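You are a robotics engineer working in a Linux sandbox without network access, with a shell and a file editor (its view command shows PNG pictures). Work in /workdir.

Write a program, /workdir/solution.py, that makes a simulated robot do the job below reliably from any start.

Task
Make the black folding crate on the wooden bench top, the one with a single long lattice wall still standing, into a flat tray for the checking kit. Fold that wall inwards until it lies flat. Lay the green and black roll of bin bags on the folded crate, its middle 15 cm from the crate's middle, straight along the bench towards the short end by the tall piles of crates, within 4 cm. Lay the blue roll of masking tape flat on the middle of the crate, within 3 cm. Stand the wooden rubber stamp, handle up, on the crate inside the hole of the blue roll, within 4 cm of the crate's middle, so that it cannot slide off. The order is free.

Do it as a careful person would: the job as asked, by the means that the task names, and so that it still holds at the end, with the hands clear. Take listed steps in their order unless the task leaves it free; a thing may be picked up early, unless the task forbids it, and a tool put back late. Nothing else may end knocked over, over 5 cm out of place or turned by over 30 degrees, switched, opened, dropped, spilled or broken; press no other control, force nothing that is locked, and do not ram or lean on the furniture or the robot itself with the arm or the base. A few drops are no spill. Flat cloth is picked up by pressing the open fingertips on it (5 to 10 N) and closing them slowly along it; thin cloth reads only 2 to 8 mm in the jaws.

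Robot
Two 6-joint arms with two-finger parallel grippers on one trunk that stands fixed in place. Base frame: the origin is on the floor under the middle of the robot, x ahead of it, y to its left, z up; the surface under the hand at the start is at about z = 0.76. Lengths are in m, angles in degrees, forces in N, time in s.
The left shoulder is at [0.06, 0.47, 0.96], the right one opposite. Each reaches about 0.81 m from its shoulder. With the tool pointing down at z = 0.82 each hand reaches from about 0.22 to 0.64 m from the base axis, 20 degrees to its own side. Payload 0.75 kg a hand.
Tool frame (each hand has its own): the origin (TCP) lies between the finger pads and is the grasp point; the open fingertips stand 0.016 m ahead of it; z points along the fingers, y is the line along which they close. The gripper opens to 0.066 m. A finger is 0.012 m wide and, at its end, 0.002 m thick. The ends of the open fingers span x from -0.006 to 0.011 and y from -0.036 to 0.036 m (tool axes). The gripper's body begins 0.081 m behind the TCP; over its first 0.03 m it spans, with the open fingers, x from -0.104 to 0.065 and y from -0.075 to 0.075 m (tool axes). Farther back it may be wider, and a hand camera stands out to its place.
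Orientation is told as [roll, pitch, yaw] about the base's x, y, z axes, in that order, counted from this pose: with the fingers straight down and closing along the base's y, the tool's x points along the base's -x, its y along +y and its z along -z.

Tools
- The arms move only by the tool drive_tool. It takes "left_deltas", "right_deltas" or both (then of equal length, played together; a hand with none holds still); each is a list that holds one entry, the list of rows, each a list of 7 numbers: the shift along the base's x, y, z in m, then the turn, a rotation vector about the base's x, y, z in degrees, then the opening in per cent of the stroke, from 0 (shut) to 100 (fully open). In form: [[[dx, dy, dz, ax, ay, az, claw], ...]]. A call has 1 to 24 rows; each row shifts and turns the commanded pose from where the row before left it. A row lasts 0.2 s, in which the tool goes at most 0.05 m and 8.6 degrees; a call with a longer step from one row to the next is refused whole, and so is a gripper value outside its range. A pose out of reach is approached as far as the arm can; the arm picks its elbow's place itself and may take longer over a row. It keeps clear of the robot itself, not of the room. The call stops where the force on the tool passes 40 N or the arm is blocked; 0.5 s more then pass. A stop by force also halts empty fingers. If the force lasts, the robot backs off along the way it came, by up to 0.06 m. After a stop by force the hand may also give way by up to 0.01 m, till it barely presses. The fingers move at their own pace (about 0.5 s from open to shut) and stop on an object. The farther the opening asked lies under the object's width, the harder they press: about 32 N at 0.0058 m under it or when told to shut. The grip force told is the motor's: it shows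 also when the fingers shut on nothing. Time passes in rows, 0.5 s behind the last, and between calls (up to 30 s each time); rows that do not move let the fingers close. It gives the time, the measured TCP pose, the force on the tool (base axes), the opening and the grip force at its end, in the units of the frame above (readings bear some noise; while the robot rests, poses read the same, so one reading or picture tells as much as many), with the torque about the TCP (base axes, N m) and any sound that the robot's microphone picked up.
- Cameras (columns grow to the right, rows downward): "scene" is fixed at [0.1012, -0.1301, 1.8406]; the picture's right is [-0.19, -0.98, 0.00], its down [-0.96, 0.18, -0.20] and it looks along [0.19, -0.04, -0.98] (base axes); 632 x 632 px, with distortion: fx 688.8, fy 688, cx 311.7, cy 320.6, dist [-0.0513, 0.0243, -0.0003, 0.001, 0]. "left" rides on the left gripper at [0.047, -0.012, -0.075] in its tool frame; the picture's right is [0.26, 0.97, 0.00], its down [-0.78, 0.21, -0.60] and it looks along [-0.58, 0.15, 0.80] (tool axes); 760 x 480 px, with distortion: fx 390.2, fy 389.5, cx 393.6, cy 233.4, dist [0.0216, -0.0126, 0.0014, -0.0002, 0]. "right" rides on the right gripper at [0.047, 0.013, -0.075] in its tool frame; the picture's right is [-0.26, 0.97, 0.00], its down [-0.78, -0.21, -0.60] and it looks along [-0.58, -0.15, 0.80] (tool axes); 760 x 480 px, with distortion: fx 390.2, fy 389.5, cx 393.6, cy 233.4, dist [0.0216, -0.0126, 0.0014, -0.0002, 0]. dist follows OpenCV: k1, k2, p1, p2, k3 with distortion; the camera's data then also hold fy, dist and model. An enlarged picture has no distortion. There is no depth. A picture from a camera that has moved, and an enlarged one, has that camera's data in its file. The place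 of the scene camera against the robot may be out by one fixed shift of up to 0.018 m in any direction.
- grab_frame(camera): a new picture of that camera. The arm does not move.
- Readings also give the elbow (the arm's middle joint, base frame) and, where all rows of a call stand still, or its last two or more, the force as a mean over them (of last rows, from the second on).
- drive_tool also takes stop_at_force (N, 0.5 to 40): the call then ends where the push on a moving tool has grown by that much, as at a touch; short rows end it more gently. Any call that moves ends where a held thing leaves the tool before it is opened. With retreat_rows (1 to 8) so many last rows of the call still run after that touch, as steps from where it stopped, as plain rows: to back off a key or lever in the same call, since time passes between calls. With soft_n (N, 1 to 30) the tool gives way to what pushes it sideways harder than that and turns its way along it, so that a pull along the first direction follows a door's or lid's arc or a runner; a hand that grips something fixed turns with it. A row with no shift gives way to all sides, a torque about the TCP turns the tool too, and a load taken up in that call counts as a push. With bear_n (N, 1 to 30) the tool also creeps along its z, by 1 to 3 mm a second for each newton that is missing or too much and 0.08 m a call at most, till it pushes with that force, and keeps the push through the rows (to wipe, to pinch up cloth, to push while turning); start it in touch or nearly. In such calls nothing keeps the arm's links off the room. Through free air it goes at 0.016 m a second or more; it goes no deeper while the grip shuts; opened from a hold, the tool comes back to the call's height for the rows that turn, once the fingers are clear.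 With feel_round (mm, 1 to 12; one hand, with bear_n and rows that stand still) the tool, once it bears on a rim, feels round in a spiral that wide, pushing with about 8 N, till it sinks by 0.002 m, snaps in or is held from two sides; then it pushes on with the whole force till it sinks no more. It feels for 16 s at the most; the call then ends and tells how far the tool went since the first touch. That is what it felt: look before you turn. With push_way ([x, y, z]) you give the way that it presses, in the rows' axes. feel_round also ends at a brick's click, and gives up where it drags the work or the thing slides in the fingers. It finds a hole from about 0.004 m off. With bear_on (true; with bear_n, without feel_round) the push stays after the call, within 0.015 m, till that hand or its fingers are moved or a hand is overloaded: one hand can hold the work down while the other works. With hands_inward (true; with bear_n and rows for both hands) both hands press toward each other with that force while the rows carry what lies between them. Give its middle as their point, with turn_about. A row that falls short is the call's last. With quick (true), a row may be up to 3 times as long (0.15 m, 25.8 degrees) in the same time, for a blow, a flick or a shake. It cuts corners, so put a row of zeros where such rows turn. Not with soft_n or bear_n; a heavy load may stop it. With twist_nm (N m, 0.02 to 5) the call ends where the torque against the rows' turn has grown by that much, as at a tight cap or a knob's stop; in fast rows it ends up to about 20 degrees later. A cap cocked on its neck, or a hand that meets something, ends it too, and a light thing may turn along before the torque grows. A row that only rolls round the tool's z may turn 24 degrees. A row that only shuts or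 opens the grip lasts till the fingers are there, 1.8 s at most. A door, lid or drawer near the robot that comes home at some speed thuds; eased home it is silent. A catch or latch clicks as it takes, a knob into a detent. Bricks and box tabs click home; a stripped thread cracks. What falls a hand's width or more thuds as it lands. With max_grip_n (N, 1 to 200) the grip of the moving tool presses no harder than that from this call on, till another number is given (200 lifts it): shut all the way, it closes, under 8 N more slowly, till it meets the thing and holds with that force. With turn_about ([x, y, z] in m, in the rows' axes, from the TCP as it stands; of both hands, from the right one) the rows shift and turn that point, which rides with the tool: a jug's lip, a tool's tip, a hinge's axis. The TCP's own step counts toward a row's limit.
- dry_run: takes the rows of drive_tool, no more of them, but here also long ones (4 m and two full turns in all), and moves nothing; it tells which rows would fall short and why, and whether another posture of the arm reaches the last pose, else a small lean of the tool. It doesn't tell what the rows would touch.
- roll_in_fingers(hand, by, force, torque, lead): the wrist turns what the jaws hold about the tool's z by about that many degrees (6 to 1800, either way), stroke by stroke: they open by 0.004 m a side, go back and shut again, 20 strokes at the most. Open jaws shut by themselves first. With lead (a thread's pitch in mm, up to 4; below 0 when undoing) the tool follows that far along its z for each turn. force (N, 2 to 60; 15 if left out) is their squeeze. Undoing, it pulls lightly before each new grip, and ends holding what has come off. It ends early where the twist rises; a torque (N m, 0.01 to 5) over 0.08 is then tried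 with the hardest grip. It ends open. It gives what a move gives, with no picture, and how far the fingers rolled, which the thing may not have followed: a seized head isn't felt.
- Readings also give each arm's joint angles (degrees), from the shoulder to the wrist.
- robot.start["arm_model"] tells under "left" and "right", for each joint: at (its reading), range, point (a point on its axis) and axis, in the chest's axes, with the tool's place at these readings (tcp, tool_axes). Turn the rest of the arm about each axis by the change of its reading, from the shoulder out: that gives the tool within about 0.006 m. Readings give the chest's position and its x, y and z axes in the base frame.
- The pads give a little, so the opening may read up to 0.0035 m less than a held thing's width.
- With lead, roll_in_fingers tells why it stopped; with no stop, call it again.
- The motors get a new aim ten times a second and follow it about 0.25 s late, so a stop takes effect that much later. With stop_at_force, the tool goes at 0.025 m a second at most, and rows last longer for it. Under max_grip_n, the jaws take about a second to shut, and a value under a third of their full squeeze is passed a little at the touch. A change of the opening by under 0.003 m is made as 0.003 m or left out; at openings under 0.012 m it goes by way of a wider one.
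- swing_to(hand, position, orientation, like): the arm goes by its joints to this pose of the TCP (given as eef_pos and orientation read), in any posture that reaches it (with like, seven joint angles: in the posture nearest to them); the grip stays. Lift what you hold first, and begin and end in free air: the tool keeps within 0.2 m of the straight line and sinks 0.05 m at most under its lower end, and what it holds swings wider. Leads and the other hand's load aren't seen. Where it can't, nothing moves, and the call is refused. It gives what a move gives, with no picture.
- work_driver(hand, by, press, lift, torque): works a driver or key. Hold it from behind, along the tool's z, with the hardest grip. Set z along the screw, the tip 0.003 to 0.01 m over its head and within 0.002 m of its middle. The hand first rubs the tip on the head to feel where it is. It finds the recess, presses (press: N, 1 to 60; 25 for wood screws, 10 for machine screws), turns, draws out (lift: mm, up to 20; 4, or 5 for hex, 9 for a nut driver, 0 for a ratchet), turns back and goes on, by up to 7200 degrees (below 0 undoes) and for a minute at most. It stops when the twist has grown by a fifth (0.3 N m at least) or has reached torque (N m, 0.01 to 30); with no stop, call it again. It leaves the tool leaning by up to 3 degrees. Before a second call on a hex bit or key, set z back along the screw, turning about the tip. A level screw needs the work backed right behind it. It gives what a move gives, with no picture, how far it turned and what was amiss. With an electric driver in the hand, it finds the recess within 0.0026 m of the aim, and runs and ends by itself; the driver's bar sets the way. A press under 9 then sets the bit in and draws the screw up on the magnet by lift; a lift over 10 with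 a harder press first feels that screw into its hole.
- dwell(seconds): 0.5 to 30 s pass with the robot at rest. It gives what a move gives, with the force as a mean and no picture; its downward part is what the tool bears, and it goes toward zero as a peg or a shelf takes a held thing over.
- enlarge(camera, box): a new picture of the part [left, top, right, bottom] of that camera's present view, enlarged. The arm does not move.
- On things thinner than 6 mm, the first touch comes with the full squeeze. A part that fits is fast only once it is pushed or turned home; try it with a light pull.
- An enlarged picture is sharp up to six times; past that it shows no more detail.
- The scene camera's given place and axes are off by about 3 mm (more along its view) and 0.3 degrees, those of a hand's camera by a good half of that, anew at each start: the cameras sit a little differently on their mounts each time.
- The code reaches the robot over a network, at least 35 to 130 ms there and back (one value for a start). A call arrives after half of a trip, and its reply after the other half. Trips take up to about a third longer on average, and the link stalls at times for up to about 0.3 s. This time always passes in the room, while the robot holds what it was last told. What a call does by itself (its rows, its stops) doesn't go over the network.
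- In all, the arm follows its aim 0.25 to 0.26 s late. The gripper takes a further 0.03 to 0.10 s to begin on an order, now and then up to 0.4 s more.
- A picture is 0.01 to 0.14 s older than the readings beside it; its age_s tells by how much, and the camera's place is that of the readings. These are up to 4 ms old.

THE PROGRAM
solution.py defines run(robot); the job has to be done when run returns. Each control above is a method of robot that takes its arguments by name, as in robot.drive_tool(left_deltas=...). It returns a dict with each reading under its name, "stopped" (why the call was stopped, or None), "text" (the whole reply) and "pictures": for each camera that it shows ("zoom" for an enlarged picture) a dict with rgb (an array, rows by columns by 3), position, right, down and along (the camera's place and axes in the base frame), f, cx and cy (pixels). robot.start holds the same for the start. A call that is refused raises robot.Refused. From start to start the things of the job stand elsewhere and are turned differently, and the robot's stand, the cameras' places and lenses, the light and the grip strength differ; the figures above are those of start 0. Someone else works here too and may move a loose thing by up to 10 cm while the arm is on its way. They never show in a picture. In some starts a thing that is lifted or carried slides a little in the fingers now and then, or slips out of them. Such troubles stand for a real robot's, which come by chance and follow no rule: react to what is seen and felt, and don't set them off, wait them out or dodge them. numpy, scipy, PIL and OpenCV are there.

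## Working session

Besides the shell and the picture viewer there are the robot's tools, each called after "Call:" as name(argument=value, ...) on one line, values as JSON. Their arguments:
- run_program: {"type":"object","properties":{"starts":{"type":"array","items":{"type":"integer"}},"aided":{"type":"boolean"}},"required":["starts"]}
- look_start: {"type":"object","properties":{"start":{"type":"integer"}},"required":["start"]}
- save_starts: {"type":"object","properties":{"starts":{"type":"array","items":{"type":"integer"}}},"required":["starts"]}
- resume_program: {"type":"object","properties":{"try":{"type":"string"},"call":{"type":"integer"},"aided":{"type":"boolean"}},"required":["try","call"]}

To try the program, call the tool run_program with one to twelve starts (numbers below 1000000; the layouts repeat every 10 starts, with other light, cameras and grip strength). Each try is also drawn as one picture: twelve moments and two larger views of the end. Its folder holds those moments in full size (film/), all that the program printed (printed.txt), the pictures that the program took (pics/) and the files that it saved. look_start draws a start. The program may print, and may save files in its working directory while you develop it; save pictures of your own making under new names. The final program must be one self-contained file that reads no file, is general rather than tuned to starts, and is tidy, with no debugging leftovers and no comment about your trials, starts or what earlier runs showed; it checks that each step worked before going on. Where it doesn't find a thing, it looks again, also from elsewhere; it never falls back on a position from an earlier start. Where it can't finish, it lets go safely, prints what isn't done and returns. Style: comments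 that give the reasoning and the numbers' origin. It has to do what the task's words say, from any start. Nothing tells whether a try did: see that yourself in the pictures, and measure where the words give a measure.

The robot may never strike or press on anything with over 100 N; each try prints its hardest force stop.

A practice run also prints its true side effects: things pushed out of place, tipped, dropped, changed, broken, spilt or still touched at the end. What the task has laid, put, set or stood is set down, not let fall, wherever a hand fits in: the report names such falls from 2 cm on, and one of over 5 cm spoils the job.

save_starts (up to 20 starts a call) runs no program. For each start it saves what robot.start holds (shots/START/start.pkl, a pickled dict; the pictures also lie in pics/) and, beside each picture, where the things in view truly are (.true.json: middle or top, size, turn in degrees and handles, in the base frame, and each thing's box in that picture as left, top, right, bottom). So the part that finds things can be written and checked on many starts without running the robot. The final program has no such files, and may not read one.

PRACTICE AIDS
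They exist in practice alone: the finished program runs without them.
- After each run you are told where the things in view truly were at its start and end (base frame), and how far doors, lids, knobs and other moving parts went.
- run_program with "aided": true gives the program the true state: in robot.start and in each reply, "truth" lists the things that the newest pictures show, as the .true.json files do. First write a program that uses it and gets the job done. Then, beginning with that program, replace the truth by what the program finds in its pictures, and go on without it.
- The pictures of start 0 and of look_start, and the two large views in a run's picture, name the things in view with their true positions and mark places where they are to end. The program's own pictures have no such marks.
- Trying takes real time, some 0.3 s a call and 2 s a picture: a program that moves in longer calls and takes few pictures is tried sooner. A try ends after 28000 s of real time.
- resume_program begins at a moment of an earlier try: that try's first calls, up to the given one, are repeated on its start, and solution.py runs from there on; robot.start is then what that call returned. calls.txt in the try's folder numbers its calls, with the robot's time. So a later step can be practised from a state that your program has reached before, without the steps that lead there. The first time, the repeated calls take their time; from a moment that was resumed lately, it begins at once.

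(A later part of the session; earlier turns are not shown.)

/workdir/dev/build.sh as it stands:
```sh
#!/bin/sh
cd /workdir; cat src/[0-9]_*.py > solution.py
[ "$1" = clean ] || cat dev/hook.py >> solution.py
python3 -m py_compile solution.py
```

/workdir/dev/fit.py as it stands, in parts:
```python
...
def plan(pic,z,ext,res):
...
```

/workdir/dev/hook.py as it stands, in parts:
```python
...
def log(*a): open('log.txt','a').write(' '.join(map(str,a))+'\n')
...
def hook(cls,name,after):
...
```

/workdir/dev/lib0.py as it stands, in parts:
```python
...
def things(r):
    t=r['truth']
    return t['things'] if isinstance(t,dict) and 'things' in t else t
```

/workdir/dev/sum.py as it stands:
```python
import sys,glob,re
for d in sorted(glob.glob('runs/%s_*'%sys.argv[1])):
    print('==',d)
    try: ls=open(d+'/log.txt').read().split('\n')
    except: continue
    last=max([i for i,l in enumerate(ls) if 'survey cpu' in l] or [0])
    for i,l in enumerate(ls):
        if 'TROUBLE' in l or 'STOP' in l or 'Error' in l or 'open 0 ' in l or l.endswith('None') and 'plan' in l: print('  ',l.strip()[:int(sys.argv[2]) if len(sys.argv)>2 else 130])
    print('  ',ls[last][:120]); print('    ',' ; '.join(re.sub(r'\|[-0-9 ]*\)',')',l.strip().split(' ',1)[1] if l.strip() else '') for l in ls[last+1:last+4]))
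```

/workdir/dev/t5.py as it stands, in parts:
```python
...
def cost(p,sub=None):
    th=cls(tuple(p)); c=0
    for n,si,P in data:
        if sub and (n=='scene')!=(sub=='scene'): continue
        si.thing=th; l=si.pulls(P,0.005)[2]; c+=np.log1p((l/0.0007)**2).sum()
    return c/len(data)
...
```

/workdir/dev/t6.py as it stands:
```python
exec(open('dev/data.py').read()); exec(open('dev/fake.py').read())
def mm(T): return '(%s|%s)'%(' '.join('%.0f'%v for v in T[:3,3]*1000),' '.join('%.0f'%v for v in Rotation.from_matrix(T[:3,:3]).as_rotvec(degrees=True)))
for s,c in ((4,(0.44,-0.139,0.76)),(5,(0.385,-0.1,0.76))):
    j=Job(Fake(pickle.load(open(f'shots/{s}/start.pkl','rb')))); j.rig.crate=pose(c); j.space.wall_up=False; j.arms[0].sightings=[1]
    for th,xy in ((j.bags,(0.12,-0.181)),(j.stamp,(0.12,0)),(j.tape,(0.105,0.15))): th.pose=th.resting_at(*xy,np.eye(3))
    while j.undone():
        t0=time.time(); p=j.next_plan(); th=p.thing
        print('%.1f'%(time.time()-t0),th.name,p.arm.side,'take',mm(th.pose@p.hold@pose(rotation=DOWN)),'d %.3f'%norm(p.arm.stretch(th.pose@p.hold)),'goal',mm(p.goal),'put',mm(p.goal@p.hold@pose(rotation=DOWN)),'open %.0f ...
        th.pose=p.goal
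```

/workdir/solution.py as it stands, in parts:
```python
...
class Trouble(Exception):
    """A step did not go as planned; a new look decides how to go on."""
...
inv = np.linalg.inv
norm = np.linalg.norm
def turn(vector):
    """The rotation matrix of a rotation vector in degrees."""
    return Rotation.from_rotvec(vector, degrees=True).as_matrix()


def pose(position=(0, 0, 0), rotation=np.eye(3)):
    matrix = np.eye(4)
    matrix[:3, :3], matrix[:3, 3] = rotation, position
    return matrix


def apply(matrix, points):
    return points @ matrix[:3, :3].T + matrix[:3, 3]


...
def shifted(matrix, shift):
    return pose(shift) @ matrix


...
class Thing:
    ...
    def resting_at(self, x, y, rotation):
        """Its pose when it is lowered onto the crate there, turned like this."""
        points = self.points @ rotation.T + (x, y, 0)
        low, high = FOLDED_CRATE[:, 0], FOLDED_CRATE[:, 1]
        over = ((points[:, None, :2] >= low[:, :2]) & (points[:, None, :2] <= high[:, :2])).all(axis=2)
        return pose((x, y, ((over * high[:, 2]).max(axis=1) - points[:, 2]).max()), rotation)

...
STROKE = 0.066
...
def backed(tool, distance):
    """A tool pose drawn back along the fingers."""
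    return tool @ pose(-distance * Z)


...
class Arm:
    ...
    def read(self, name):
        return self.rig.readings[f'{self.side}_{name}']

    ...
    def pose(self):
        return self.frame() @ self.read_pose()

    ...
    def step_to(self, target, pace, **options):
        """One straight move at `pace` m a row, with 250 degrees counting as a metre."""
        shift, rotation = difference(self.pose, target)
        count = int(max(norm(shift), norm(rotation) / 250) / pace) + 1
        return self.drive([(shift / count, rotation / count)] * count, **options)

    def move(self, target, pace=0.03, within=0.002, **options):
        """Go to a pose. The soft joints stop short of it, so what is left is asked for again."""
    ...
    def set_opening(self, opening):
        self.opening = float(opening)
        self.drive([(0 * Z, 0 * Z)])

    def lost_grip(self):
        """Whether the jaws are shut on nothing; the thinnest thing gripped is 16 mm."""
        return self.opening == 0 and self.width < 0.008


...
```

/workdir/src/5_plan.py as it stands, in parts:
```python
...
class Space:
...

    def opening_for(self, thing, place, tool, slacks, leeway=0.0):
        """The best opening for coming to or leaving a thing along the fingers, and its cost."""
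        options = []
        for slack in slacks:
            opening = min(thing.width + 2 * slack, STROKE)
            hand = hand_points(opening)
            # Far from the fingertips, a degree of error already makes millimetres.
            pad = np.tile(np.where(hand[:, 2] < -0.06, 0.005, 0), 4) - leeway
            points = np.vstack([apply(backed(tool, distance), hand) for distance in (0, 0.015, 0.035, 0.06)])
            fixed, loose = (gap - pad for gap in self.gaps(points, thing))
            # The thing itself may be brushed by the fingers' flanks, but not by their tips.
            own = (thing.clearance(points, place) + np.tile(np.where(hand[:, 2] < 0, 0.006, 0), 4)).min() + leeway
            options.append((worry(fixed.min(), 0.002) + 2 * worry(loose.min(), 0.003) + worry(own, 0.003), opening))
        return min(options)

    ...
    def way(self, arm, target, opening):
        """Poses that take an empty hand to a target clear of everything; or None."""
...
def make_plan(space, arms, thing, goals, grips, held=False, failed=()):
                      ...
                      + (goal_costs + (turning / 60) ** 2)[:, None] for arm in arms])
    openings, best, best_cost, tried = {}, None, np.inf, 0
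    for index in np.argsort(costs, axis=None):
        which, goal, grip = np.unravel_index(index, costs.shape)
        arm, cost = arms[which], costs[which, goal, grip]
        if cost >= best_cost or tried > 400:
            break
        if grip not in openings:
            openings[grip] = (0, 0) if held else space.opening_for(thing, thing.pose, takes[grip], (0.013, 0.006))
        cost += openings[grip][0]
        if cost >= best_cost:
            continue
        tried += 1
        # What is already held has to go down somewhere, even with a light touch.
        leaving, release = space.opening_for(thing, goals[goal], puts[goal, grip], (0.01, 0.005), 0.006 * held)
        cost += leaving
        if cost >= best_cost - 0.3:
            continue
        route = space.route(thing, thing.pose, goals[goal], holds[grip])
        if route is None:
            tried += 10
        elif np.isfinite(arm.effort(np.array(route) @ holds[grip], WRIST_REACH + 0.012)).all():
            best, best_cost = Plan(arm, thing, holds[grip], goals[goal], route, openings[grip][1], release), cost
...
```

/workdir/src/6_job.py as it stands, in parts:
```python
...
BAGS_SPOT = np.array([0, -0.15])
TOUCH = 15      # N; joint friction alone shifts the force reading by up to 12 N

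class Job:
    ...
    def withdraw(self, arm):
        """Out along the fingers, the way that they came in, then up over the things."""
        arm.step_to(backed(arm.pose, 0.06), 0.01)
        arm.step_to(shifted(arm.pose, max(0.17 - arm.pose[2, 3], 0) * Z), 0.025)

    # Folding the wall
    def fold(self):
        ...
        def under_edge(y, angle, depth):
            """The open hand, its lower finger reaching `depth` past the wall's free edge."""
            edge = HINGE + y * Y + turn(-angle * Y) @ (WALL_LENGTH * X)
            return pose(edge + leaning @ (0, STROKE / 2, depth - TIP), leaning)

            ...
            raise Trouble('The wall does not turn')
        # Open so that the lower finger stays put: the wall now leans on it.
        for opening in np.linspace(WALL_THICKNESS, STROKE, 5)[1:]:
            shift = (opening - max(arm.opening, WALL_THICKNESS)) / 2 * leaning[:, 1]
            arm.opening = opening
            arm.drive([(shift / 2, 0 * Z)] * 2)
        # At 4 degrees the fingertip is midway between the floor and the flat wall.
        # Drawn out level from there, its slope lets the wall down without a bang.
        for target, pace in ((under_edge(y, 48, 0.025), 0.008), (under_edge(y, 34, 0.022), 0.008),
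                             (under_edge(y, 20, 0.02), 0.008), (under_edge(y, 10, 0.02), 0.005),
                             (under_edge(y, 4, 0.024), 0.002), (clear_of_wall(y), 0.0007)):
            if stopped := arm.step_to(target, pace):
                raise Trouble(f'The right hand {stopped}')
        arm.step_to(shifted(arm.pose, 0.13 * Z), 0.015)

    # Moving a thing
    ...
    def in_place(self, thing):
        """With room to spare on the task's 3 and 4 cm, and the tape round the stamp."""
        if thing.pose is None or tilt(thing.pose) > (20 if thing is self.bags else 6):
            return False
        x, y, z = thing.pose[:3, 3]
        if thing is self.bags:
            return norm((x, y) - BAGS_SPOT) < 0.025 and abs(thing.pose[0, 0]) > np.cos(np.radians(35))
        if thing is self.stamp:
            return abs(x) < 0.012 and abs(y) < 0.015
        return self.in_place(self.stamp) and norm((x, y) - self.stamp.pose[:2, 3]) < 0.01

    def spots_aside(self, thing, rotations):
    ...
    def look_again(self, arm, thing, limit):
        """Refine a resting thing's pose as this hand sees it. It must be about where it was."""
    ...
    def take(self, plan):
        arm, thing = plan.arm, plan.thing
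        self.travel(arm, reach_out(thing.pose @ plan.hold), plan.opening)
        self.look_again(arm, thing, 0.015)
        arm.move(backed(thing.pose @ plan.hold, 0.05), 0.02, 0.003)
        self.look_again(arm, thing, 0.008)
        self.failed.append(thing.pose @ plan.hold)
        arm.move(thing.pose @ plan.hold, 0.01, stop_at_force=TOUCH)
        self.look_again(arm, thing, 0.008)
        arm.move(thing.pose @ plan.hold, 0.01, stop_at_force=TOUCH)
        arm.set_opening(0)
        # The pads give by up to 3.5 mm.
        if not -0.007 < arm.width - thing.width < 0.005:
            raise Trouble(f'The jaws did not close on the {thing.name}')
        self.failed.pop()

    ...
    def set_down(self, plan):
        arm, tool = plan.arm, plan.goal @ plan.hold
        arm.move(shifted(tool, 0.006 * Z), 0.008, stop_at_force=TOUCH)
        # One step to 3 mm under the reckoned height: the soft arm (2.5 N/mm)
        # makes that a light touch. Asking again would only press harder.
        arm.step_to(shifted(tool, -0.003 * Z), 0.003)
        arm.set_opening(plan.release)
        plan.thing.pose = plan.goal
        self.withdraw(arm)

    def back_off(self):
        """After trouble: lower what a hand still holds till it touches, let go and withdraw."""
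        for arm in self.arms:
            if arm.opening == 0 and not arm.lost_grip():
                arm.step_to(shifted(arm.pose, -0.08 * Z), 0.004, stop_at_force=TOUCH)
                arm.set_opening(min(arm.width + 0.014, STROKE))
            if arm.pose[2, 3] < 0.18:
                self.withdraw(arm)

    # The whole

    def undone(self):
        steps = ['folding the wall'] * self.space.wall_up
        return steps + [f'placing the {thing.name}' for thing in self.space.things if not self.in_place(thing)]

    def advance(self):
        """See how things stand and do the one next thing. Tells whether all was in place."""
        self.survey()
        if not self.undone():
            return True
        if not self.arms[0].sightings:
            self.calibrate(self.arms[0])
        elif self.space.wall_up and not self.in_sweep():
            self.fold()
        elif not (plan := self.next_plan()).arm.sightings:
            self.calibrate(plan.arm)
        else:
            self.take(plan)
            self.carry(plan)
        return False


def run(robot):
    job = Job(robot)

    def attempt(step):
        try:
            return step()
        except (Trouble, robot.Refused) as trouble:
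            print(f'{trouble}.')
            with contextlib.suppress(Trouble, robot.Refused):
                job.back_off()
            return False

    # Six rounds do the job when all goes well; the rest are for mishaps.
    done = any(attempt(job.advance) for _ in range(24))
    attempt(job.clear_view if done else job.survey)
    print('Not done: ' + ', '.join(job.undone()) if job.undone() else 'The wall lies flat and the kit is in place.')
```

```bash
cd /workdir; python3 dev/sum.py 012 100; grep -h ABOVE runs/012*/log.txt; grep -B7 -A8 "TROUBLE" runs/012_start1/log.txt | cut -c1-150; grep -B4 -A2 "TROUBLE" runs/012_start7/log.txt | cut -c1-150; grep -A9 "^#$(grep ABOVE runs/012_start5/log.txt | sed 's/ *#\([0-9]*\).*/\1/' | awk '{print $1+1}') " runs/012_start5/moves.txt | cut -c1-130
```

```text
== runs/012_start0
   #42 STOP None ['heard: thud']
   plan cpu 0.3 masking tape ('right', 'take', '(48 8 125|3 -44 10)', 'd 0.424', 'goal', '(3 -1 55|0 0 
   #184 t=246 survey cpu 8 crate (426 -142 764|0 0 0) wall_up False moved [0. 0. 0.] -0.0
     of bin bags (7 -145 68) 0.02 true(10 -145 69|yaw 0 tilt 2) OK ; stamp (2 -1 47) 0.01 true(1 -1 47|yaw -87 tilt 0) OK ; tape (-4 -1 55) 0.00 true(-3 0 54|yaw -108 tilt 0) OK
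== runs/012_start1
   #44 STOP None ['heard: thud']
   #60 STOP stopped in row 1 (right hand): the force on the tool changed by as much as was asked; the c
   plan cpu 0.2 roll of bin bags ('right', 'take', '(57 -161 85|-0 -10 -0)', 'd 0.426', 'goal', '(0 -15
   plan cpu 0.1 roll of bin bags ('right', 'take', '(7 -149 104|0 -20 0)', 'd 0.357', 'goal', '(0 -150 
   #147 STOP stopped in row 4 (right hand): the held thing left the tool; the commanded pose is now the
   #147 TROUBLE in carry The right hand stopped in row 4 (right hand): the held thing left the tool; th
   #202 t=283 survey cpu 6 crate (436 -164 767|-0 0 -0) wall_up False moved [2. 2. 0.] -0.0
     of bin bags (5 -148 67) 0.01 true(4 -150 69|yaw -1 tilt 2) OK ; stamp (8 5 47) 0.01 true(9 5 47|yaw -88 tilt 0) OK ; tape (11 6 55) 0.00 true(12 5 54|yaw -106 tilt 0) OK
== runs/012_start5
   #92 STOP stopped in row 1 (right hand): the force on the tool changed by as much as was asked; the c
   #172 t=225 survey cpu 7 crate (395 -95 764|0 0 -0) wall_up False moved [-1.  1.  0.] -0.0
     of bin bags (6 -149 68) 0.00 true(5 -149 69|yaw 0 tilt 2) OK ; stamp (-1 2 48) 0.02 true(-2 2 47|yaw -92 tilt 0) OK ; tape (-9 -4 55) 0.00 true(-9 -3 54|yaw -89 tilt 0) OK
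== runs/012_start6
   #149 t=209 survey cpu 6 crate (394 -166 769|0 0 1) wall_up False moved [-2. -1.  0.] -0.0
     of bin bags (1 -150 68) 0.00 true(2 -150 69|yaw 1 tilt 2) OK ; stamp (-2 2 47) 0.00 true(-2 2 47|yaw -86 tilt 0) OK ; tape (-1 5 55) 0.00 true(0 5 54|yaw -93 tilt 0) OK
== runs/012_start7
   #135 STOP stopped in row 3 (right hand): the force on the tool changed by as much as was asked; the 
   #136 STOP stopped in row 2 (right hand): the force on the tool changed by as much as was asked; the 
   #136 TROUBLE in take The right hand stopped in row 2 (right hand): the force on the tool changed by 
   #152 STOP stopped in row 3 (right hand): the force on the tool changed by as much as was asked; the 
   #153 STOP stopped in row 2 (right hand): the force on the tool changed by as much as was asked; the 
   #153 TROUBLE in take The right hand stopped in row 2 (right hand): the force on the tool changed by 
   #208 t=296 survey cpu 8 crate (431 -118 761|-0 -0 0) wall_up False moved [2. 2. 0.] -0.0
     of bin bags (10 -149 68) 0.00 true(9 -150 69|yaw 0 tilt 2) OK ; stamp (2 3 47) 0.00 true(3 3 47|yaw -87 tilt 0) OK ; tape (1 2 55) 0.00 true(2 2 54|yaw -96 tilt 0) OK
== runs/012_start9
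   #58 STOP stopped in row 1 (right hand): the force on the tool changed by as much as was asked; the c
   #182 t=231 survey cpu 8 crate (434 -146 763|-0 -0 -0) wall_up False moved [0. 0. 0.] -0.0
     of bin bags (15 -147 68) 0.00 true(15 -148 69|yaw 0 tilt 2) OK ; stamp (-0 2 47) 0.00 true(-1 2 47|yaw -87 tilt 0) OK ; tape (-5 3 55) 0.00 true(-4 3 54|yaw -97 tilt 0) OK
    #169 ABOVE (7 -0 120|0 0 -30) 0.00 true(6 0 124|yaw -107 tilt 3)
    #187 ABOVE (12 9 114|-0 -0 -16) 0.00 true(13 7 117|yaw -106 tilt 2)
    #154 ABOVE (-7 3 115|-0 0 -0) 0.00 true(-7 3 119|yaw -86 tilt 1)
    #135 ABOVE (-2 4 115|0 0 0) 0.00 true(-1 4 116|yaw -93 tilt 2)
    #194 ABOVE (2 11 116|-0 -0 -0) 0.00 true(3 10 118|yaw -97 tilt 2)
    #168 ABOVE (-2 1 111|-0 0 -15) 0.00 true(-3 1 110|yaw -96 tilt 1)
    #136 rest (105 148 55|-0 -0 4) 0.00 true(105 149 54|yaw -90 tilt 0)
    #138 rest (107 148 55|-0 -0 -1) 0.00 true(105 149 54|yaw -90 tilt 0)
  #141 take done
    #142 rest (107 144 55|-0 -0 -3) 0.00 true(108 145 55|yaw -92 tilt 0)
    #142 hand (107 144 55|-0 -0 -3) 0.00 true(108 145 55|yaw -92 tilt 0)
    #146 hand (114 154 86|0 -0 2) 0.76 true(107 156 55|yaw -89 tilt 0)
    #147 STOP stopped in row 4 (right hand): the held thing left the tool; the commanded pose is now the measured one []
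  #147 TROUBLE in carry The right hand stopped in row 4 (right hand): the held thing left the tool; the commanded pose is now the measured one
  #149 back_off done
#152 t=216 survey cpu 2 crate (436 -164 767|-0 0 -0) wall_up False moved [2. 2. 0.] -0.0
    roll of bin bags (6 -148 68|-0 -0 -0) 0.01 true(4 -150 69|yaw -1 tilt 2) OK
    rubber stamp (9 6 47|0 -0 1) 0.00 true(9 5 47|yaw -88 tilt 0) OK
    masking tape (96 146 55|0 -0 1) 0.00 true(98 145 54|yaw -90 tilt 0) 
  plan cpu 4.4 masking tape ('right', 'take', '(109 101 64|5 -35 15)', 'd 0.526', 'goal', '(9 6 55|0 0 -15)', 'put', '(9 -41 64|0 -35 -0)', 'open 44 3
    #155 rest (97 143 55|-0 -0 1) 0.00 true(98 145 54|yaw -90 tilt 0)
    #157 rest (100 143 55|-0 -0 1) 0.00 true(98 145 54|yaw -90 tilt 0)
    #127 rest (102 148 54|0 -0 -1) 0.00 true(105 150 54|yaw -90 tilt 0)
    #134 rest (102 147 54|-0 -0 -3) 0.00 true(105 150 54|yaw -90 tilt 0)
    #135 STOP stopped in row 3 (right hand): the force on the tool changed by as much as was asked; the commanded pose now lies on the row's line, as 
    #136 STOP stopped in row 2 (right hand): the force on the tool changed by as much as was asked; the commanded pose now lies on the row's line, as 
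  #136 TROUBLE in take The right hand stopped in row 2 (right hand): the force on the tool changed by as much as was asked; the commanded pose now lie
  #138 back_off done
#141 t=195 survey cpu 3 crate (431 -118 761|-0 -0 0) wall_up False moved [2. 2. 0.] -0.0
--
    #149 rest (105 148 54|0 -1 -3) 0.00 true(105 150 54|yaw -90 tilt 0)
    #151 rest (104 145 55|0 -0 3) 0.00 true(105 150 54|yaw -90 tilt 0)
    #152 STOP stopped in row 3 (right hand): the force on the tool changed by as much as was asked; the commanded pose now lies on the row's line, as 
    #153 STOP stopped in row 2 (right hand): the force on the tool changed by as much as was asked; the commanded pose now lies on the row's line, as 
  #153 TROUBLE in take The right hand stopped in row 2 (right hand): the force on the tool changed by as much as was asked; the commanded pose now lie
  #155 back_off done
#158 t=229 survey cpu 2 crate (431 -118 761|-0 -0 -0) wall_up False moved [2. 2. 0.] -0.0
#155 r n1  [ 5.7 -1.6 -0.6] [ 397.7 -151.5  882.2] F[1.8, 3.1, -6.3] w0.0179
#156 r n1  [ 3.3  0.3 -1.4] [ 400.5 -151.3  883.7] F[0.3, 3.9, -2.6] w0.0179
#157 r n1  [ 0.6  0.1 -2.8] [ 400.5 -151.2  884.2] F[-6.5, -6.8, -2.2] w0.0179
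#158 r n1  [ 0.5  0.2 -3.3] [ 401.4 -151.   885. ] F[-4.7, -5.2, 2.7] w0.0179
#159 r n1  [-0.4 -0.  -4.1] [ 403.  -150.8  883.6] F[-1.1, -4.1, 3.8] w0.0179
#160 r n1  [-1.9 -0.4 -2.7] [ 401.7 -151.2  881.1] F[-3.5, -6.2, 2.2] w0.0179
#161 r n7 {'stop_at_force': 15} [ -2.6   0.1 -54.2] [ 401.1 -150.9  828.8] F[0.7, 1.1, 4.4] w0.0179
#162 r n1 {'stop_at_force': 15} [ 0.1 -2.3 -1.7] [ 400.2 -151.9  827.1] F[0.7, 0.3, 3.0] w0.0179
#163 r n4  [ 0.8 -1.4 -9. ] [ 400.6 -152.2  819.5] F[-0.6, -0.9, 6.1] w0.0179
#164 r n1  [0. 0. 0.] [ 399.8 -153.2  818.2] F[-3.9, -4.4, 5.4] w0.0378
```

```bash
cd /workdir && sed -n '/^#128 /,/^#137 /p' runs/012_start7/moves.txt | cut -c1-130;  sed -n '/^#152 /,/^#153 /p;/^#16[5-9] /p;/^#170 /p' runs/012_start7/moves.txt | cut -c1-130; for s in 0 1 5 9; do echo s$s; grep -A16 bear_n runs/012_start$s/moves.txt | tail -7 | cut -c1-120; done; sed -n '/^#165 /,/^#166 /p' runs/012_start5/moves.txt | cut -c1-130
```

```text
#128 r n2  [29.3 16.3  1.5] [516.3 -24.4 862.3] F[-12.9, -14.5, 2.6] w0.0437
#129 r n1  [ 3.2 -5.1  2.4] [519.3 -28.1 861.7] F[-7.7, -10.7, 2.2] w0.0437
#130 r n1  [ 0.2 -1.4  3. ] [520.6 -29.4 861.7] F[4.5, 6.8, -0.2] w0.0437
#131 r n1  [-1.1 -0.2  2.9] [519.  -31.1 857.6] F[10.2, 12.4, -2.7] w0.0437
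#132 r n1  [0.4 1.6 7.1] [519.1 -30.5 858. ] F[10.4, 12.3, -6.5] w0.0437
#133 r n1  [0.2 1.  6.7] [518.  -31.2 857.1] F[3.4, 3.2, -8.9] w0.0437
#135 r n5 {'stop_at_force': 15} [ 29.3  17.5 -28.7] [527.6 -25.5 870.8] F[7.9, 8.6, 1.2] w0.0437
#136 r n5 {'stop_at_force': 15} [ 20.   11.6 -42.6] [529.1 -24.8 870.5] F[8.2, 8.3, -1.1] w0.0437
#137 r n6  [-37.  -21.1  42.3] [490.8 -46.4 900.2] F[14.3, 14.3, -6.2] w0.0437
#152 r n3 {'stop_at_force': 15} [-6.  -6.5  0.3] [497.9  60.7 826.6] F[-11.0, -17.7, 1.4] w0.0437
#153 r n2 {'stop_at_force': 15} [-6.4 -4.6  1.3] [495.8  60.1 826.5] F[-11.0, -15.6, 1.0] w0.0437
#166 r n2 {'stop_at_force': 15} [-2.8 -5.5  0.3] [479.7  30.1 826.3] F[5.4, 6.1, 0.8] w0.0437
#167 r n1 {'stop_at_force': 15} [-1.4 -4.8 -0.8] [477.4  26.5 821.8] F[13.1, 13.5, -0.4] w0.044
#168 r n1 {'stop_at_force': 15} [ 0.8 -1.2  3.7] [478.   25.4 821.7] F[11.7, 12.7, -3.7] w0.0437
#169 r n1 {'stop_at_force': 15} [ 0.2 -0.   3.8] [478.2  24.  821.7] F[10.3, 10.2, -4.2] w0.0437
#170 r n1 {'stop_at_force': 15} [-0.1  1.4  3.9] [477.7  23.5 821.9] F[10.0, 10.3, -3.4] w0.044
s0
#40 r n5  [  4.7  -0.2 -23.8] [ 367.7 -227.1  826.7] F[-9.7, -6.5, 3.3] w0.066
#41 r n10  [ -1.    0.  -19.1] [ 369.7 -226.9  808.7] F[3.1, 0.9, 3.9] w0.066
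#42 r n24  [16.5  0.4 -0.7] [ 381.7 -225.7  805.8] F[-16.9, -7.5, 3.4] w0.066
#43 r n15  [10.3  0.2 -0.4] [ 392.6 -224.6  806.3] F[-17.7, -9.3, 3.9] w0.066
#44 r n9  [ -0.1  -1.3 130. ] [ 393.4 -226.9  918. ] F[-1.0, -0.1, -7.6] w0.066
#45 r n14  [-119.2 -347.6  151.8] [ 278.5 -572.4 1081.3] F[1.7, 1.0, -6.0] w0.066
#46 r n1  [-13.5  -1.8  -0.9] [ 269.2 -576.4 1086.2] F[10.4, -3.8, 5.8] w0.066
s1
#42 r n6  [  4.8   0.8 -25.6] [ 360.3 -249.6  826.9] F[-10.8, -6.2, 4.2] w0.066
#43 r n9  [ -1.1   2.5 -16.6] [ 363.5 -247.3  811.3] F[3.3, 0.9, 4.1] w0.066
#44 r n24  [16.6  0.9 -0.8] [ 375.4 -245.5  809.2] F[-16.5, -7.5, 2.9] w0.0659
#45 r n13  [ 9.   0.5 -0.4] [ 384.8 -244.8  809.2] F[-16.8, -6.9, 2.5] w0.0659
#46 r n9  [  0.8   6.  129.9] [ 387.3 -240.7  921.5] F[1.0, -0.8, -7.7] w0.0659
#47 r n13  [-124.  -320.6  171.2] [ 265.  -556.1 1104.9] F[2.9, 0.7, -5.2] w0.0659
#48 r n1  [ -3.5 -16.8 -22.4] [ 260.6 -574.4 1094.7] F[0.1, 0.8, 7.3] w0.0659
s5
#38 r n6  [  2.5   0.1 -26.5] [ 314.6 -182.4  830.2] F[-11.7, -8.9, 2.4] w0.0659
#39 r n9  [  0.9   1.1 -16.1] [ 318.1 -180.9  815.7] F[-2.1, -3.0, 3.6] w0.0659
#40 r n24  [16.6 -1.1 -1.6] [ 330.  -178.9  811.8] F[-13.8, -9.2, 2.9] w0.0659
#41 r n16  [11.1 -0.8 -1. ] [ 341.  -178.1  810.4] F[-14.4, -8.9, 3.9] w0.0659
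#42 r n9  [  3.9  -5.4 129.8] [ 345.9 -184.1  923.2] F[-1.2, -0.5, -8.2] w0.0659
#43 r n15  [ -87.2 -386.9  138.9] [ 262.7 -567.  1074.7] F[2.5, -0.1, -5.8] w0.0659
#45 r n14  [ 200.5  296.1 -157. ] [ 456.9 -276.   921. ] F[-11.0, -6.1, -0.3] w0.0659
s9
#39 r n6  [  5.8   0.8 -25.7] [ 373.1 -229.5  823.4] F[-10.2, -6.9, 3.6] w0.066
#40 r n10  [ -1.    0.8 -18. ] [ 374.1 -229.4  806.2] F[-5.9, -4.7, 4.0] w0.066
#41 r n24  [16.5 -0.6  0. ] [ 387.4 -226.3  804.7] F[-16.8, -7.6, 3.2] w0.066
#42 r n16  [11.  -0.4  0. ] [ 398.  -225.8  803.9] F[-18.7, -8.3, 3.4] w0.066
#43 r n9  [ -4.1  -4.2 129.9] [ 393.9 -231.1  916.4] F[-2.1, 0.2, -8.9] w0.066
#44 r n14  [-144.1 -333.6  147.5] [ 254.  -561.2 1077. ] F[1.2, -0.2, -6.8] w0.066
#45 r n1  [13.8 -7.5  4.9] [ 263.8 -568.2 1086.3] F[-6.9, 4.6, -7.0] w0.066
#165 r n7  [-38.4  -9.2  45.2] [ 361.6 -163.4  851.6] F[9.0, 9.4, -8.0] w0.0379
#166 r n4  [ 2.6  0.3 76. ] [ 361.7 -164.   923.8] F[0.0, -0.4, -9.3] w0.0379
```

```bash
cd /workdir && python3 - <<'E'
p='src/6_job.py'; s=open(p).read()
def rep(a,b):
    global s
    assert s.count(a)==1,(s.count(a),a); s=s.replace(a,b)
rep("TOUCH = 15      # N; joint friction alone shifts the force reading by up to 12 N","TOUCH = 20      # N; on the way down joint friction alone shifts the reading by up to 15 N")
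rep('''        """Out along the fingers, the way that they came in, then up over the things."""
        arm.step_to(backed(arm.pose, 0.06), 0.01)
        arm.step_to(shifted(arm.pose, max(0.17 - arm.pose[2, 3], 0) * Z), 0.025)
''','''        """Straight up: the soft arm rises late, so a slanting way out would drag the thing."""
        if arm.pose[2, 3] < 0.17:
            arm.step_to(shifted(arm.pose, (0.19 - arm.pose[2, 3]) * Z), 0.012)
''')
rep("        arm.step_to(shifted(arm.pose, 0.13 * Z), 0.015)\n","        self.withdraw(arm)\n")
rep('''(under_edge(y, 34, 0.022), 0.008),
                             (under_edge(y, 20, 0.02), 0.008), (under_edge(y, 10, 0.02), 0.005),''','''(under_edge(y, 34, 0.025), 0.008),
                             (under_edge(y, 20, 0.028), 0.008), (under_edge(y, 10, 0.029), 0.005),''')
rep('''        arm.move(backed(thing.pose @ plan.hold, 0.05), 0.02, 0.003)
''','''        arm.move(backed(thing.pose @ plan.hold, 0.05), 0.02, 0.006)
''')
rep('''        arm.move(thing.pose @ plan.hold, 0.01, stop_at_force=TOUCH)
        self.look_again(arm, thing, 0.008)
        arm.move(thing.pose @ plan.hold, 0.01, stop_at_force=TOUCH)
''','''        # No stop at a touch here: far out, friction alone swings the force reading by 30 N.
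        arm.move(thing.pose @ plan.hold, 0.006, 0.004)
        self.look_again(arm, thing, 0.008)
        arm.move(thing.pose @ plan.hold, 0.006, 0.0025)
''')
old=s[s.index("    def back_off(self):"):s.index("    # The whole")]
rep(old,'''    def put_down_here(self, plan):
        """Lower a held thing where it is, till it touches or must be resting."""
        place = plan.arm.pose @ inv(plan.hold)
        drop = place[2, 3] - plan.thing.resting_at(*place[:2, 3], place[:3, :3])[2, 3]
        plan.arm.step_to(shifted(plan.arm.pose, -(drop + 0.01) * Z), 0.004, stop_at_force=TOUCH)

    def back_off(self):
        """After trouble: let go and withdraw."""
        for arm in self.arms:
            if arm.opening == 0:
                arm.set_opening(min(arm.width + 0.014, STROKE))
            self.withdraw(arm)

''')
rep('''            self.take(plan)
            self.carry(plan)
''','''            self.take(plan)
            try:
                self.carry(plan)
            finally:
                if plan.arm.opening == 0 and not plan.arm.lost_grip():
                    self.put_down_here(plan)
''')
rep('''            return abs(x) < 0.012 and abs(y) < 0.015
        return self.in_place(self.stamp) and norm((x, y) - self.stamp.pose[:2, 3]) < 0.01
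''','''            return norm((x, y)) < 0.015
        return (self.in_place(self.stamp) and norm((x, y)) < 0.022
                and norm((x, y) - self.stamp.pose[:2, 3]) < 0.01)
''')
open(p,'w').write(s)
p='src/5_plan.py'; s=open(p).read()
rep('''    def opening_for(self, thing, place, tool, slacks, leeway=0.0):
        """The best opening for coming to or leaving a thing along the fingers, and its cost."""''','''    def opening_for(self, thing, place, tool, way, slacks, leeway=0.0):
        """The cost and the best opening for coming to a thing from `way`, or leaving that way."""''')
rep("apply(backed(tool, distance), hand) for distance","apply(tool, hand) + distance * way for distance")
rep('''space.opening_for(thing, thing.pose, takes[grip], (0.013, 0.006))''','''space.opening_for(
                thing, thing.pose, takes[grip], -takes[grip, :3, 2], (0.013, 0.006))''')
rep("puts[goal, grip], (0.01, 0.005), 0.006 * held)","puts[goal, grip], Z, (0.01, 0.005), 0.006 * held)")
open(p,'w').write(s)

# sabotage for practising recoveries (dev only)
p='dev/hook.py'; s=open(p).read()
s=s.replace("def run(robot):\n    try:",'''SAB=None
def _sab():
    """drop a held thing at a chosen place: SAB = {key: [(thing index, x, y, z or None, rotvec), ...]}"""
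    _carry=Job.carry
    def carry(j,plan):
        todo=G.get('sab')
        if todo and plan.thing is j.space.things[todo[0][0]]:
            _,x,y,z,r=todo.pop(0); arm,th=plan.arm,plan.thing
            j.look_again(arm,th,0.03); hold=inv(th.pose)@arm.pose; p=th.pose.copy(); p[2,3]=z
            arm.move(p@hold,0.012,0.008); p=pose((x,y,z),turn(r)@p[:3,:3]); arm.move(p@hold,0.012,0.004)
            arm.set_opening(min(th.width+0.024,STROKE)); log('  SABOTAGE',th.name,x,y,z,r); raise Trouble('sabotage')
        return _carry(j,plan)
    Job.carry=carry
_sab()
def run(robot):
    if SAB:
        c=[t for t in robot.start['truth'] if t['name']=='folding crate'][0]['centre']
        cs=[(.432,-.145),(.424,-.164),(.393,-.181),(.44,-.152),(.44,-.139),(.385,-.1),(.397,-.167),(.426,-.127),(.429,-.148),(.439,-.153)]
        G['sab']=list(SAB.get(int(np.argmin(norm(np.array(cs)-c[:2],axis=1))),[]))
    try:''')
open(p,'w').write(s)
E
python3 dev/t6.py | cut -c1-150; sh dev/build.sh; cat >> solution.py <<'E'
SAB={1:[(1,0.04,0,0.10,(0,0,0))],2:[(2,0.03,0.035,0.115,(0,0,0))],5:[(0,0.03,-0.15,0.09,(0,0,50)),(1,0.1,0.0,0.11,(0,55,0))],8:[(2,-0.03,-0.02,0.115,(0,0,0))]}
E
```

```text
0.6 roll of bin bags right take (120 -181 68|0 -10 0) d 0.493 goal (0 -150 68|0 0 0) put (0 -150 68|0 -10 0) open 66 66 ['(120 -181 85|0 0 0)', '(0 -1
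0.4 rubber stamp right take (120 0 100|6 -23 30) d 0.525 goal (0 0 47|0 0 0) put (0 0 66|6 -23 30) open 58 52 ['(120 0 99|0 0 0)', '(0 0 99|0 0 0)']
4.2 masking tape right take (128 109 64|11 -41 29) d 0.542 goal (0 0 55|0 0 -30) put (-0 -47 64|-0 -42 -0) open 44 38 ['(105 150 75|0 0 0)', '(80 115 
0.7 roll of bin bags right take (120 -181 68|0 -10 0) d 0.457 goal (0 -150 68|0 0 0) put (0 -150 68|0 -10 0) open 66 66 ['(120 -181 85|0 0 0)', '(0 -1
0.4 rubber stamp right take (120 0 100|9 -23 44) d 0.505 goal (0 0 47|0 0 0) put (0 0 66|9 -23 44) open 58 52 ['(120 0 99|0 0 0)', '(0 0 99|0 0 0)']
3.8 masking tape right take (128 109 64|11 -41 29) d 0.533 goal (0 0 55|0 0 -15) put (12 -45 64|5 -42 14) open 44 38 ['(105 150 75|0 0 0)', '(72 103 7
```

Call:
run_program(starts=[11,12,15,18], aided=true)

```text
start 11: the program ran to its end; ended at 266 s after 182 calls; force stops 0; side effects: none; picture: runs/013_start11/film.png
truly, at the start (base frame, m): side flap middle [0.239, -0.164, 0.858], turned to 90.0 degrees (shut 0.0, open 90.0); roll of bin bags middle [0.544, -0.345, 0.829], turned 0.0 degrees; folding crate middle [0.424, -0.164, 0.782], turned -90.0 degrees; masking tape middle [0.529, -0.014, 0.814], turned -90.0 degrees; rubber stamp middle [0.544, -0.164, 0.841], turned -90.0 degrees; release bar middle [0.424, -0.022, 0.779], slid to -0.0 (shut 0.0, open 0.007); end flap middle [0.424, 0.039, 0.777], turned to -0.0 degrees (shut 0.0, open 90.0); side flap middle [0.529, -0.164, 0.794], turned to -0.0 degrees (shut 0.0, open 90.0); release bar middle [0.424, -0.306, 0.779], slid to -0.0 (shut 0.0, open 0.007); end flap middle [0.424, -0.367, 0.777], turned to -0.0 degrees (shut 0.0, open 90.0); red tape scrap middle [0.562, 0.172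, 0.765], its own corners [[0.589, 0.2, 0.774], [0.526, 0.154, 0.76], [0.535, 0.141, 0.76], [0.596, 0.193, 0.761]], 97% lying open
truly, at the end (base frame, m): side flap middle [0.323, -0.164, 0.794], turned to -0.0 degrees (shut 0.0, open 90.0); roll of bin bags middle [0.442, -0.305, 0.829], turned 0.0 degrees; folding crate middle [0.428, -0.163, 0.782], turned -90.0 degrees; masking tape middle [0.437, -0.157, 0.814], turned -105.0 degrees; rubber stamp middle [0.433, -0.158, 0.807], turned -88.0 degrees; marker pen middle [0.4, 0.5, 0.769], turned 0.0 degrees; end flap middle [0.428, -0.367, 0.777], turned to -0.0 degrees (shut 0.0, open 90.0); release bar middle [0.428, -0.305, 0.779], slid to -0.0 (shut 0.0, open 0.007)
truly, parts that move: side flap turns from 0 (shut) to 90 (open) degrees: 90 at the start, 90 to 90 on the way, 90 at the end; release bar slides from 0 (shut) to 7 (open) mm: -0 at the start, -0 to -0 on the way, -0 at the end; end flap turns from 0 (shut) to 90 (open) degrees: -0 at the start, -0 to -0 on the way, -0 at the end; side flap turns from 0 (shut) to 90 (open) degrees: -0 at the start, -0 to -0 on the way, -0 at the end; end flap turns from 0 (shut) to 90 (open) degrees: -0 at the start, -0 to -0 on the way, -0 at the end; side flap turns from 0 (shut) to 90 (open) degrees: 90 at the start, -0 to 90 on the way, -0 at the end; end flap turns from 0 (shut) to 90 (open) degrees: -0 at the start, -0 to -0 on the way, -0 at the end; labelled clamshell lid turns from 0 (shut) to 180 (open) degrees: 180.6 at the start, 180.6 to 180.6 on the way, 180.6 at the end
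sabotage.
The wall lies flat and the kit is in place.

start 12: the program ran to its end; ended at 228 s after 146 calls; force stops 0; side effects: masking tape was let fall 3 cm into its place; picture: runs/013_start12/film.png
truly, at the start (base frame, m): side flap middle [0.209, -0.183, 0.858], turned to 90.0 degrees (shut 0.0, open 90.0); roll of bin bags middle [0.515, -0.361, 0.829], turned 0.0 degrees; folding crate middle [0.394, -0.181, 0.782], turned -90.0 degrees; masking tape middle [0.498, -0.03, 0.814], turned -90.0 degrees; rubber stamp middle [0.514, -0.18, 0.841], turned -90.0 degrees; marker pen middle [0.35, 0.5, 0.769], turned 0.0 degrees; spent backing paper middle [0.525, 0.329, 0.772], its own corners [[0.491, 0.437, 0.76], [0.461, 0.31, 0.801], [0.538, 0.298, 0.805], [0.569, 0.44, 0.761]], 52% lying open; backing paper middle [0.607, 0.452, 0.76], turned to 0.0 degrees (shut 0.0, open 150.0); vegetable label middle [0.607, 0.44, 0.761], turned -89.0 degrees; vegetable label middle [0.605, 0.537, 0.761], turned -89.0 degrees; backing paper middle [0.605, 0.549, 0.76], turned to 0.0 degrees (shut 0.0, open 150.0); end flap middle [0.396, -0.385, 0.777], turned to -0.0 degrees (shut 0.0, open 90.0); backing paper middle [0.609, 0.355, 0.76], turned to -0.0 degrees (shut 0.0, open 150.0); release bar middle [0.395, -0.323, 0.779], slid to -0.0 (shut 0.0, open 0.007); vegetable label middle [0.609, 0.343, 0.761], turned -89.0 degrees; vegetable label middle [0.604, 0.634, 0.761], turned -89.0 degrees
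truly, at the end (base frame, m): side flap middle [0.287, -0.18, 0.794], turned to -0.0 degrees (shut 0.0, open 90.0); roll of bin bags middle [0.395, -0.331, 0.829], turned 0.0 degrees; folding crate middle [0.392, -0.18, 0.782], turned -90.0 degrees; masking tape middle [0.392, -0.173, 0.814], turned -94.0 degrees; rubber stamp middle [0.394, -0.174, 0.807], turned -88.0 degrees; marker pen middle [0.35, 0.5, 0.769], turned 0.0 degrees; scrap tub middle [0.3, 0.815, 0.825], turned -88.0 degrees; end flap middle [0.393, -0.383, 0.777], turned to -0.0 degrees (shut 0.0, open 90.0); release bar middle [0.392, -0.322, 0.779], slid to -0.0 (shut 0.0, open 0.007)
truly, parts that move: side flap turns from 0 (shut) to 90 (open) degrees: 90 at the start, -0 to 90 on the way, -0 at the end; backing paper turns from 0 (shut) to 150 (open) degrees: 0 at the start, 0 to 0 on the way, 0 at the end; backing paper turns from 0 (shut) to 150 (open) degrees: 0 at the start, 0 to 0 on the way, 0 at the end; end flap turns from 0 (shut) to 90 (open) degrees: -0 at the start, -0 to -0 on the way, -0 at the end; backing paper turns from 0 (shut) to 150 (open) degrees: -0 at the start, -0 to -0 on the way, -0 at the end; release bar slides from 0 (shut) to 7 (open) mm: -0 at the start, -0 to -0 on the way, -0 at the end; backing paper turns from 0 (shut) to 150 (open) degrees: 0 at the start, 0 to 0 on the way, 0 at the end; side flap turns from 0 (shut) to 90 (open) degrees: 90 at the start, 90 to 90 on the way, 90 at the end
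sabotage.
The wall lies flat and the kit is in place.

start 15: the program ran to its end; ended at 636 s after 236 calls; force stops 0; side effects: stamp tipped; picture: runs/013_start15/film.png
truly, at the start (base frame, m): side flap middle [0.2, -0.1, 0.858], turned to 90.0 degrees (shut 0.0, open 90.0); roll of bin bags middle [0.505, -0.281, 0.829], turned 0.0 degrees; folding crate middle [0.385, -0.1, 0.782], turned -90.0 degrees; masking tape middle [0.49, 0.05, 0.814], turned -90.0 degrees; rubber stamp middle [0.505, -0.1, 0.841], turned -90.0 degrees; release bar middle [0.385, 0.042, 0.779], slid to -0.0 (shut 0.0, open 0.007); end flap middle [0.385, 0.103, 0.777], turned to -0.0 degrees (shut 0.0, open 90.0); side flap middle [0.49, -0.1, 0.794], turned to -0.0 degrees (shut 0.0, open 90.0); end flap middle [0.385, -0.304, 0.777], turned to -0.0 degrees (shut 0.0, open 90.0); release bar middle [0.385, -0.242, 0.779], slid to -0.0 (shut 0.0, open 0.007); red tape scrap middle [0.512, 0.221, 0.764], its own corners [[0.54, 0.249, 0.775], [0.476, 0.204, 0.76], [0.485, 0.191, 0.76], [0.546, 0.242, 0.762]], 96% lying open; clamshell lid middle [0.73, 0.11, 1.026], turned to 180.0 degrees (shut 0.0, open 180.0); clamshell lid middle [0.73, 0.11, 1.031], turned to 180.0 degrees (shut 0.0, open 180.0); clamshell lid middle [0.73, 0.11, 1.02], turned to 180.0 degrees (shut 0.0, open 180.0); clamshell lid middle [0.73, 0.11, 1.037], turned to 180.0 degrees (shut 0.0, open 180.0); clamshell lid middle [0.73, 0.11, 1.043], turned to 180.0 degrees (shut 0.0, open 180.0)
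truly, at the end (base frame, m): side flap middle [0.275, -0.099, 0.794], turned to -0.0 degrees (shut 0.0, open 90.0); roll of bin bags middle [0.375, -0.247, 0.829], turned 0.0 degrees; folding crate middle [0.38, -0.099, 0.782], turned -90.0 degrees; masking tape middle [0.486, 0.051, 0.814], turned -90.0 degrees; rubber stamp middle [0.495, -0.098, 0.818], turned -80.0 degrees; side flap middle [0.485, -0.099, 0.794], turned to -0.0 degrees (shut 0.0, open 90.0); end flap middle [0.379, -0.303, 0.777], turned to -0.0 degrees (shut 0.0, open 90.0); release bar middle [0.38, 0.043, 0.779], slid to -0.0 (shut 0.0, open 0.007); end flap middle [0.38, 0.104, 0.777], turned to -0.0 degrees (shut 0.0, open 90.0); vegetable label middle [0.718, -0.202, 0.891], turned 94.0 degrees; vegetable label middle [0.72, -0.2, 0.898], turned 100.0 degrees; vegetable label middle [0.722, -0.21, 0.916], turned 93.0 degrees; vegetable label middle [0.723, -0.209, 0.904], turned 95.0 degrees; labelled clamshell lid middle [0.723, -0.22, 0.905], turned to 180.8 degrees (shut 0.0, open 180.0); labelled clamshell lid middle [0.723, -0.22, 0.899], turned to 180.8 degrees (shut 0.0, open 180.0); labelled clamshell lid middle [0.724, -0.221, 0.911], turned to 180.8 degrees (shut 0.0, open 180.0)
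truly, parts that move: side flap turns from 0 (shut) to 90 (open) degrees: 90 at the start, 90 to 90 on the way, 90 at the end; release bar slides from 0 (shut) to 7 (open) mm: -0 at the start, -0 to -0 on the way, -0 at the end; end flap turns from 0 (shut) to 90 (open) degrees: -0 at the start, -0 to -0 on the way, -0 at the end; side flap turns from 0 (shut) to 90 (open) degrees: -0 at the start, -0 to -0 on the way, -0 at the end; end flap turns from 0 (shut) to 90 (open) degrees: -0 at the start, -0 to -0 on the way, -0 at the end; clamshell lid turns from 0 (shut) to 180 (open) degrees: 180 at the start, 180 to 180 on the way, 180 at the end; clamshell lid turns from 0 (shut) to 180 (open) degrees: 180 at the start, 180 to 180 on the way, 180 at the end; clamshell lid turns from 0 (shut) to 180 (open) degrees: 180 at the start, 180 to 180 on the way, 180 at the end
sabotage.
The right hand stays 0.020 m from its aim.
No thing can be taken where it lies.
No thing can be taken where it lies.
No thing can be taken where it lies.
No thing can be taken where it lies.
No thing can be taken where it lies.
No thing can be taken where it lies.
No thing can be taken where it lies.
No thing can be taken where it lies.
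No thing can be taken where it lies.
No thing can be taken where it lies.
No thing can be taken where it lies.
No thing can be taken where it lies.
No thing can be taken where it lies.
No thing can be taken where it lies.
No thing can be taken where it lies.
No thing can be taken where it lies.
No thing can be taken where it lies.
No thing can be taken where it lies.
No thing can be taken where it lies.
Not done: placing the rubber stamp, placing the masking tape

start 18: the program ran to its end; ended at 211 s after 136 calls; force stops 0; side effects: tape was dropped, not set down; masking tape was let fall 6 cm into its place; picture: runs/013_start18/film.png
truly, at the start (base frame, m): side flap middle [0.244, -0.148, 0.858], turned to 90.0 degrees (shut 0.0, open 90.0); roll of bin bags middle [0.549, -0.329, 0.829], turned 0.0 degrees; folding crate middle [0.429, -0.148, 0.782], turned -90.0 degrees; masking tape middle [0.534, 0.002, 0.814], turned -90.0 degrees; rubber stamp middle [0.549, -0.148, 0.841], turned -90.0 degrees; release bar middle [0.429, -0.006, 0.779], slid to -0.0 (shut 0.0, open 0.007); end flap middle [0.429, 0.055, 0.777], turned to -0.0 degrees (shut 0.0, open 90.0); release bar middle [0.429, -0.29, 0.779], slid to -0.0 (shut 0.0, open 0.007); end flap middle [0.429, -0.351, 0.777], turned to -0.0 degrees (shut 0.0, open 90.0); side flap middle [0.534, -0.148, 0.794], turned to -0.0 degrees (shut 0.0, open 90.0); red tape scrap middle [0.562, 0.222, 0.765], its own corners [[0.589, 0.25, 0.774], [0.526, 0.204, 0.76], [0.535, 0.191, 0.76], [0.596, 0.243, 0.761]], 97% lying open
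truly, at the end (base frame, m): side flap middle [0.324, -0.149, 0.794], turned to -0.0 degrees (shut 0.0, open 90.0); roll of bin bags middle [0.44, -0.299, 0.829], turned 0.0 degrees; folding crate middle [0.429, -0.149, 0.782], turned -90.0 degrees; masking tape middle [0.425, -0.155, 0.814], turned -90.0 degrees; rubber stamp middle [0.431, -0.15, 0.807], turned -88.0 degrees; end flap middle [0.429, -0.352, 0.777], turned to -0.0 degrees (shut 0.0, open 90.0); release bar middle [0.429, -0.291, 0.779], slid to -0.0 (shut 0.0, open 0.007)
truly, parts that move: side flap turns from 0 (shut) to 90 (open) degrees: 90 at the start, 90 to 90 on the way, 90 at the end; release bar slides from 0 (shut) to 7 (open) mm: -0 at the start, -0 to -0 on the way, -0 at the end; end flap turns from 0 (shut) to 90 (open) degrees: -0 at the start, -0 to -0 on the way, -0 at the end; end flap turns from 0 (shut) to 90 (open) degrees: -0 at the start, -0 to -0 on the way, -0 at the end; side flap turns from 0 (shut) to 90 (open) degrees: -0 at the start, -0 to -0 on the way, -0 at the end; side flap turns from 0 (shut) to 90 (open) degrees: 90 at the start, -0 to 90 on the way, -0 at the end; end flap turns from 0 (shut) to 90 (open) degrees: -0 at the start, -0 to -0 on the way, -0 at the end; labelled clamshell lid turns from 0 (shut) to 180 (open) degrees: 180.6 at the start, 180.6 to 180.6 on the way, 180.6 at the end
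sabotage.
The wall lies flat and the kit is in place.
```

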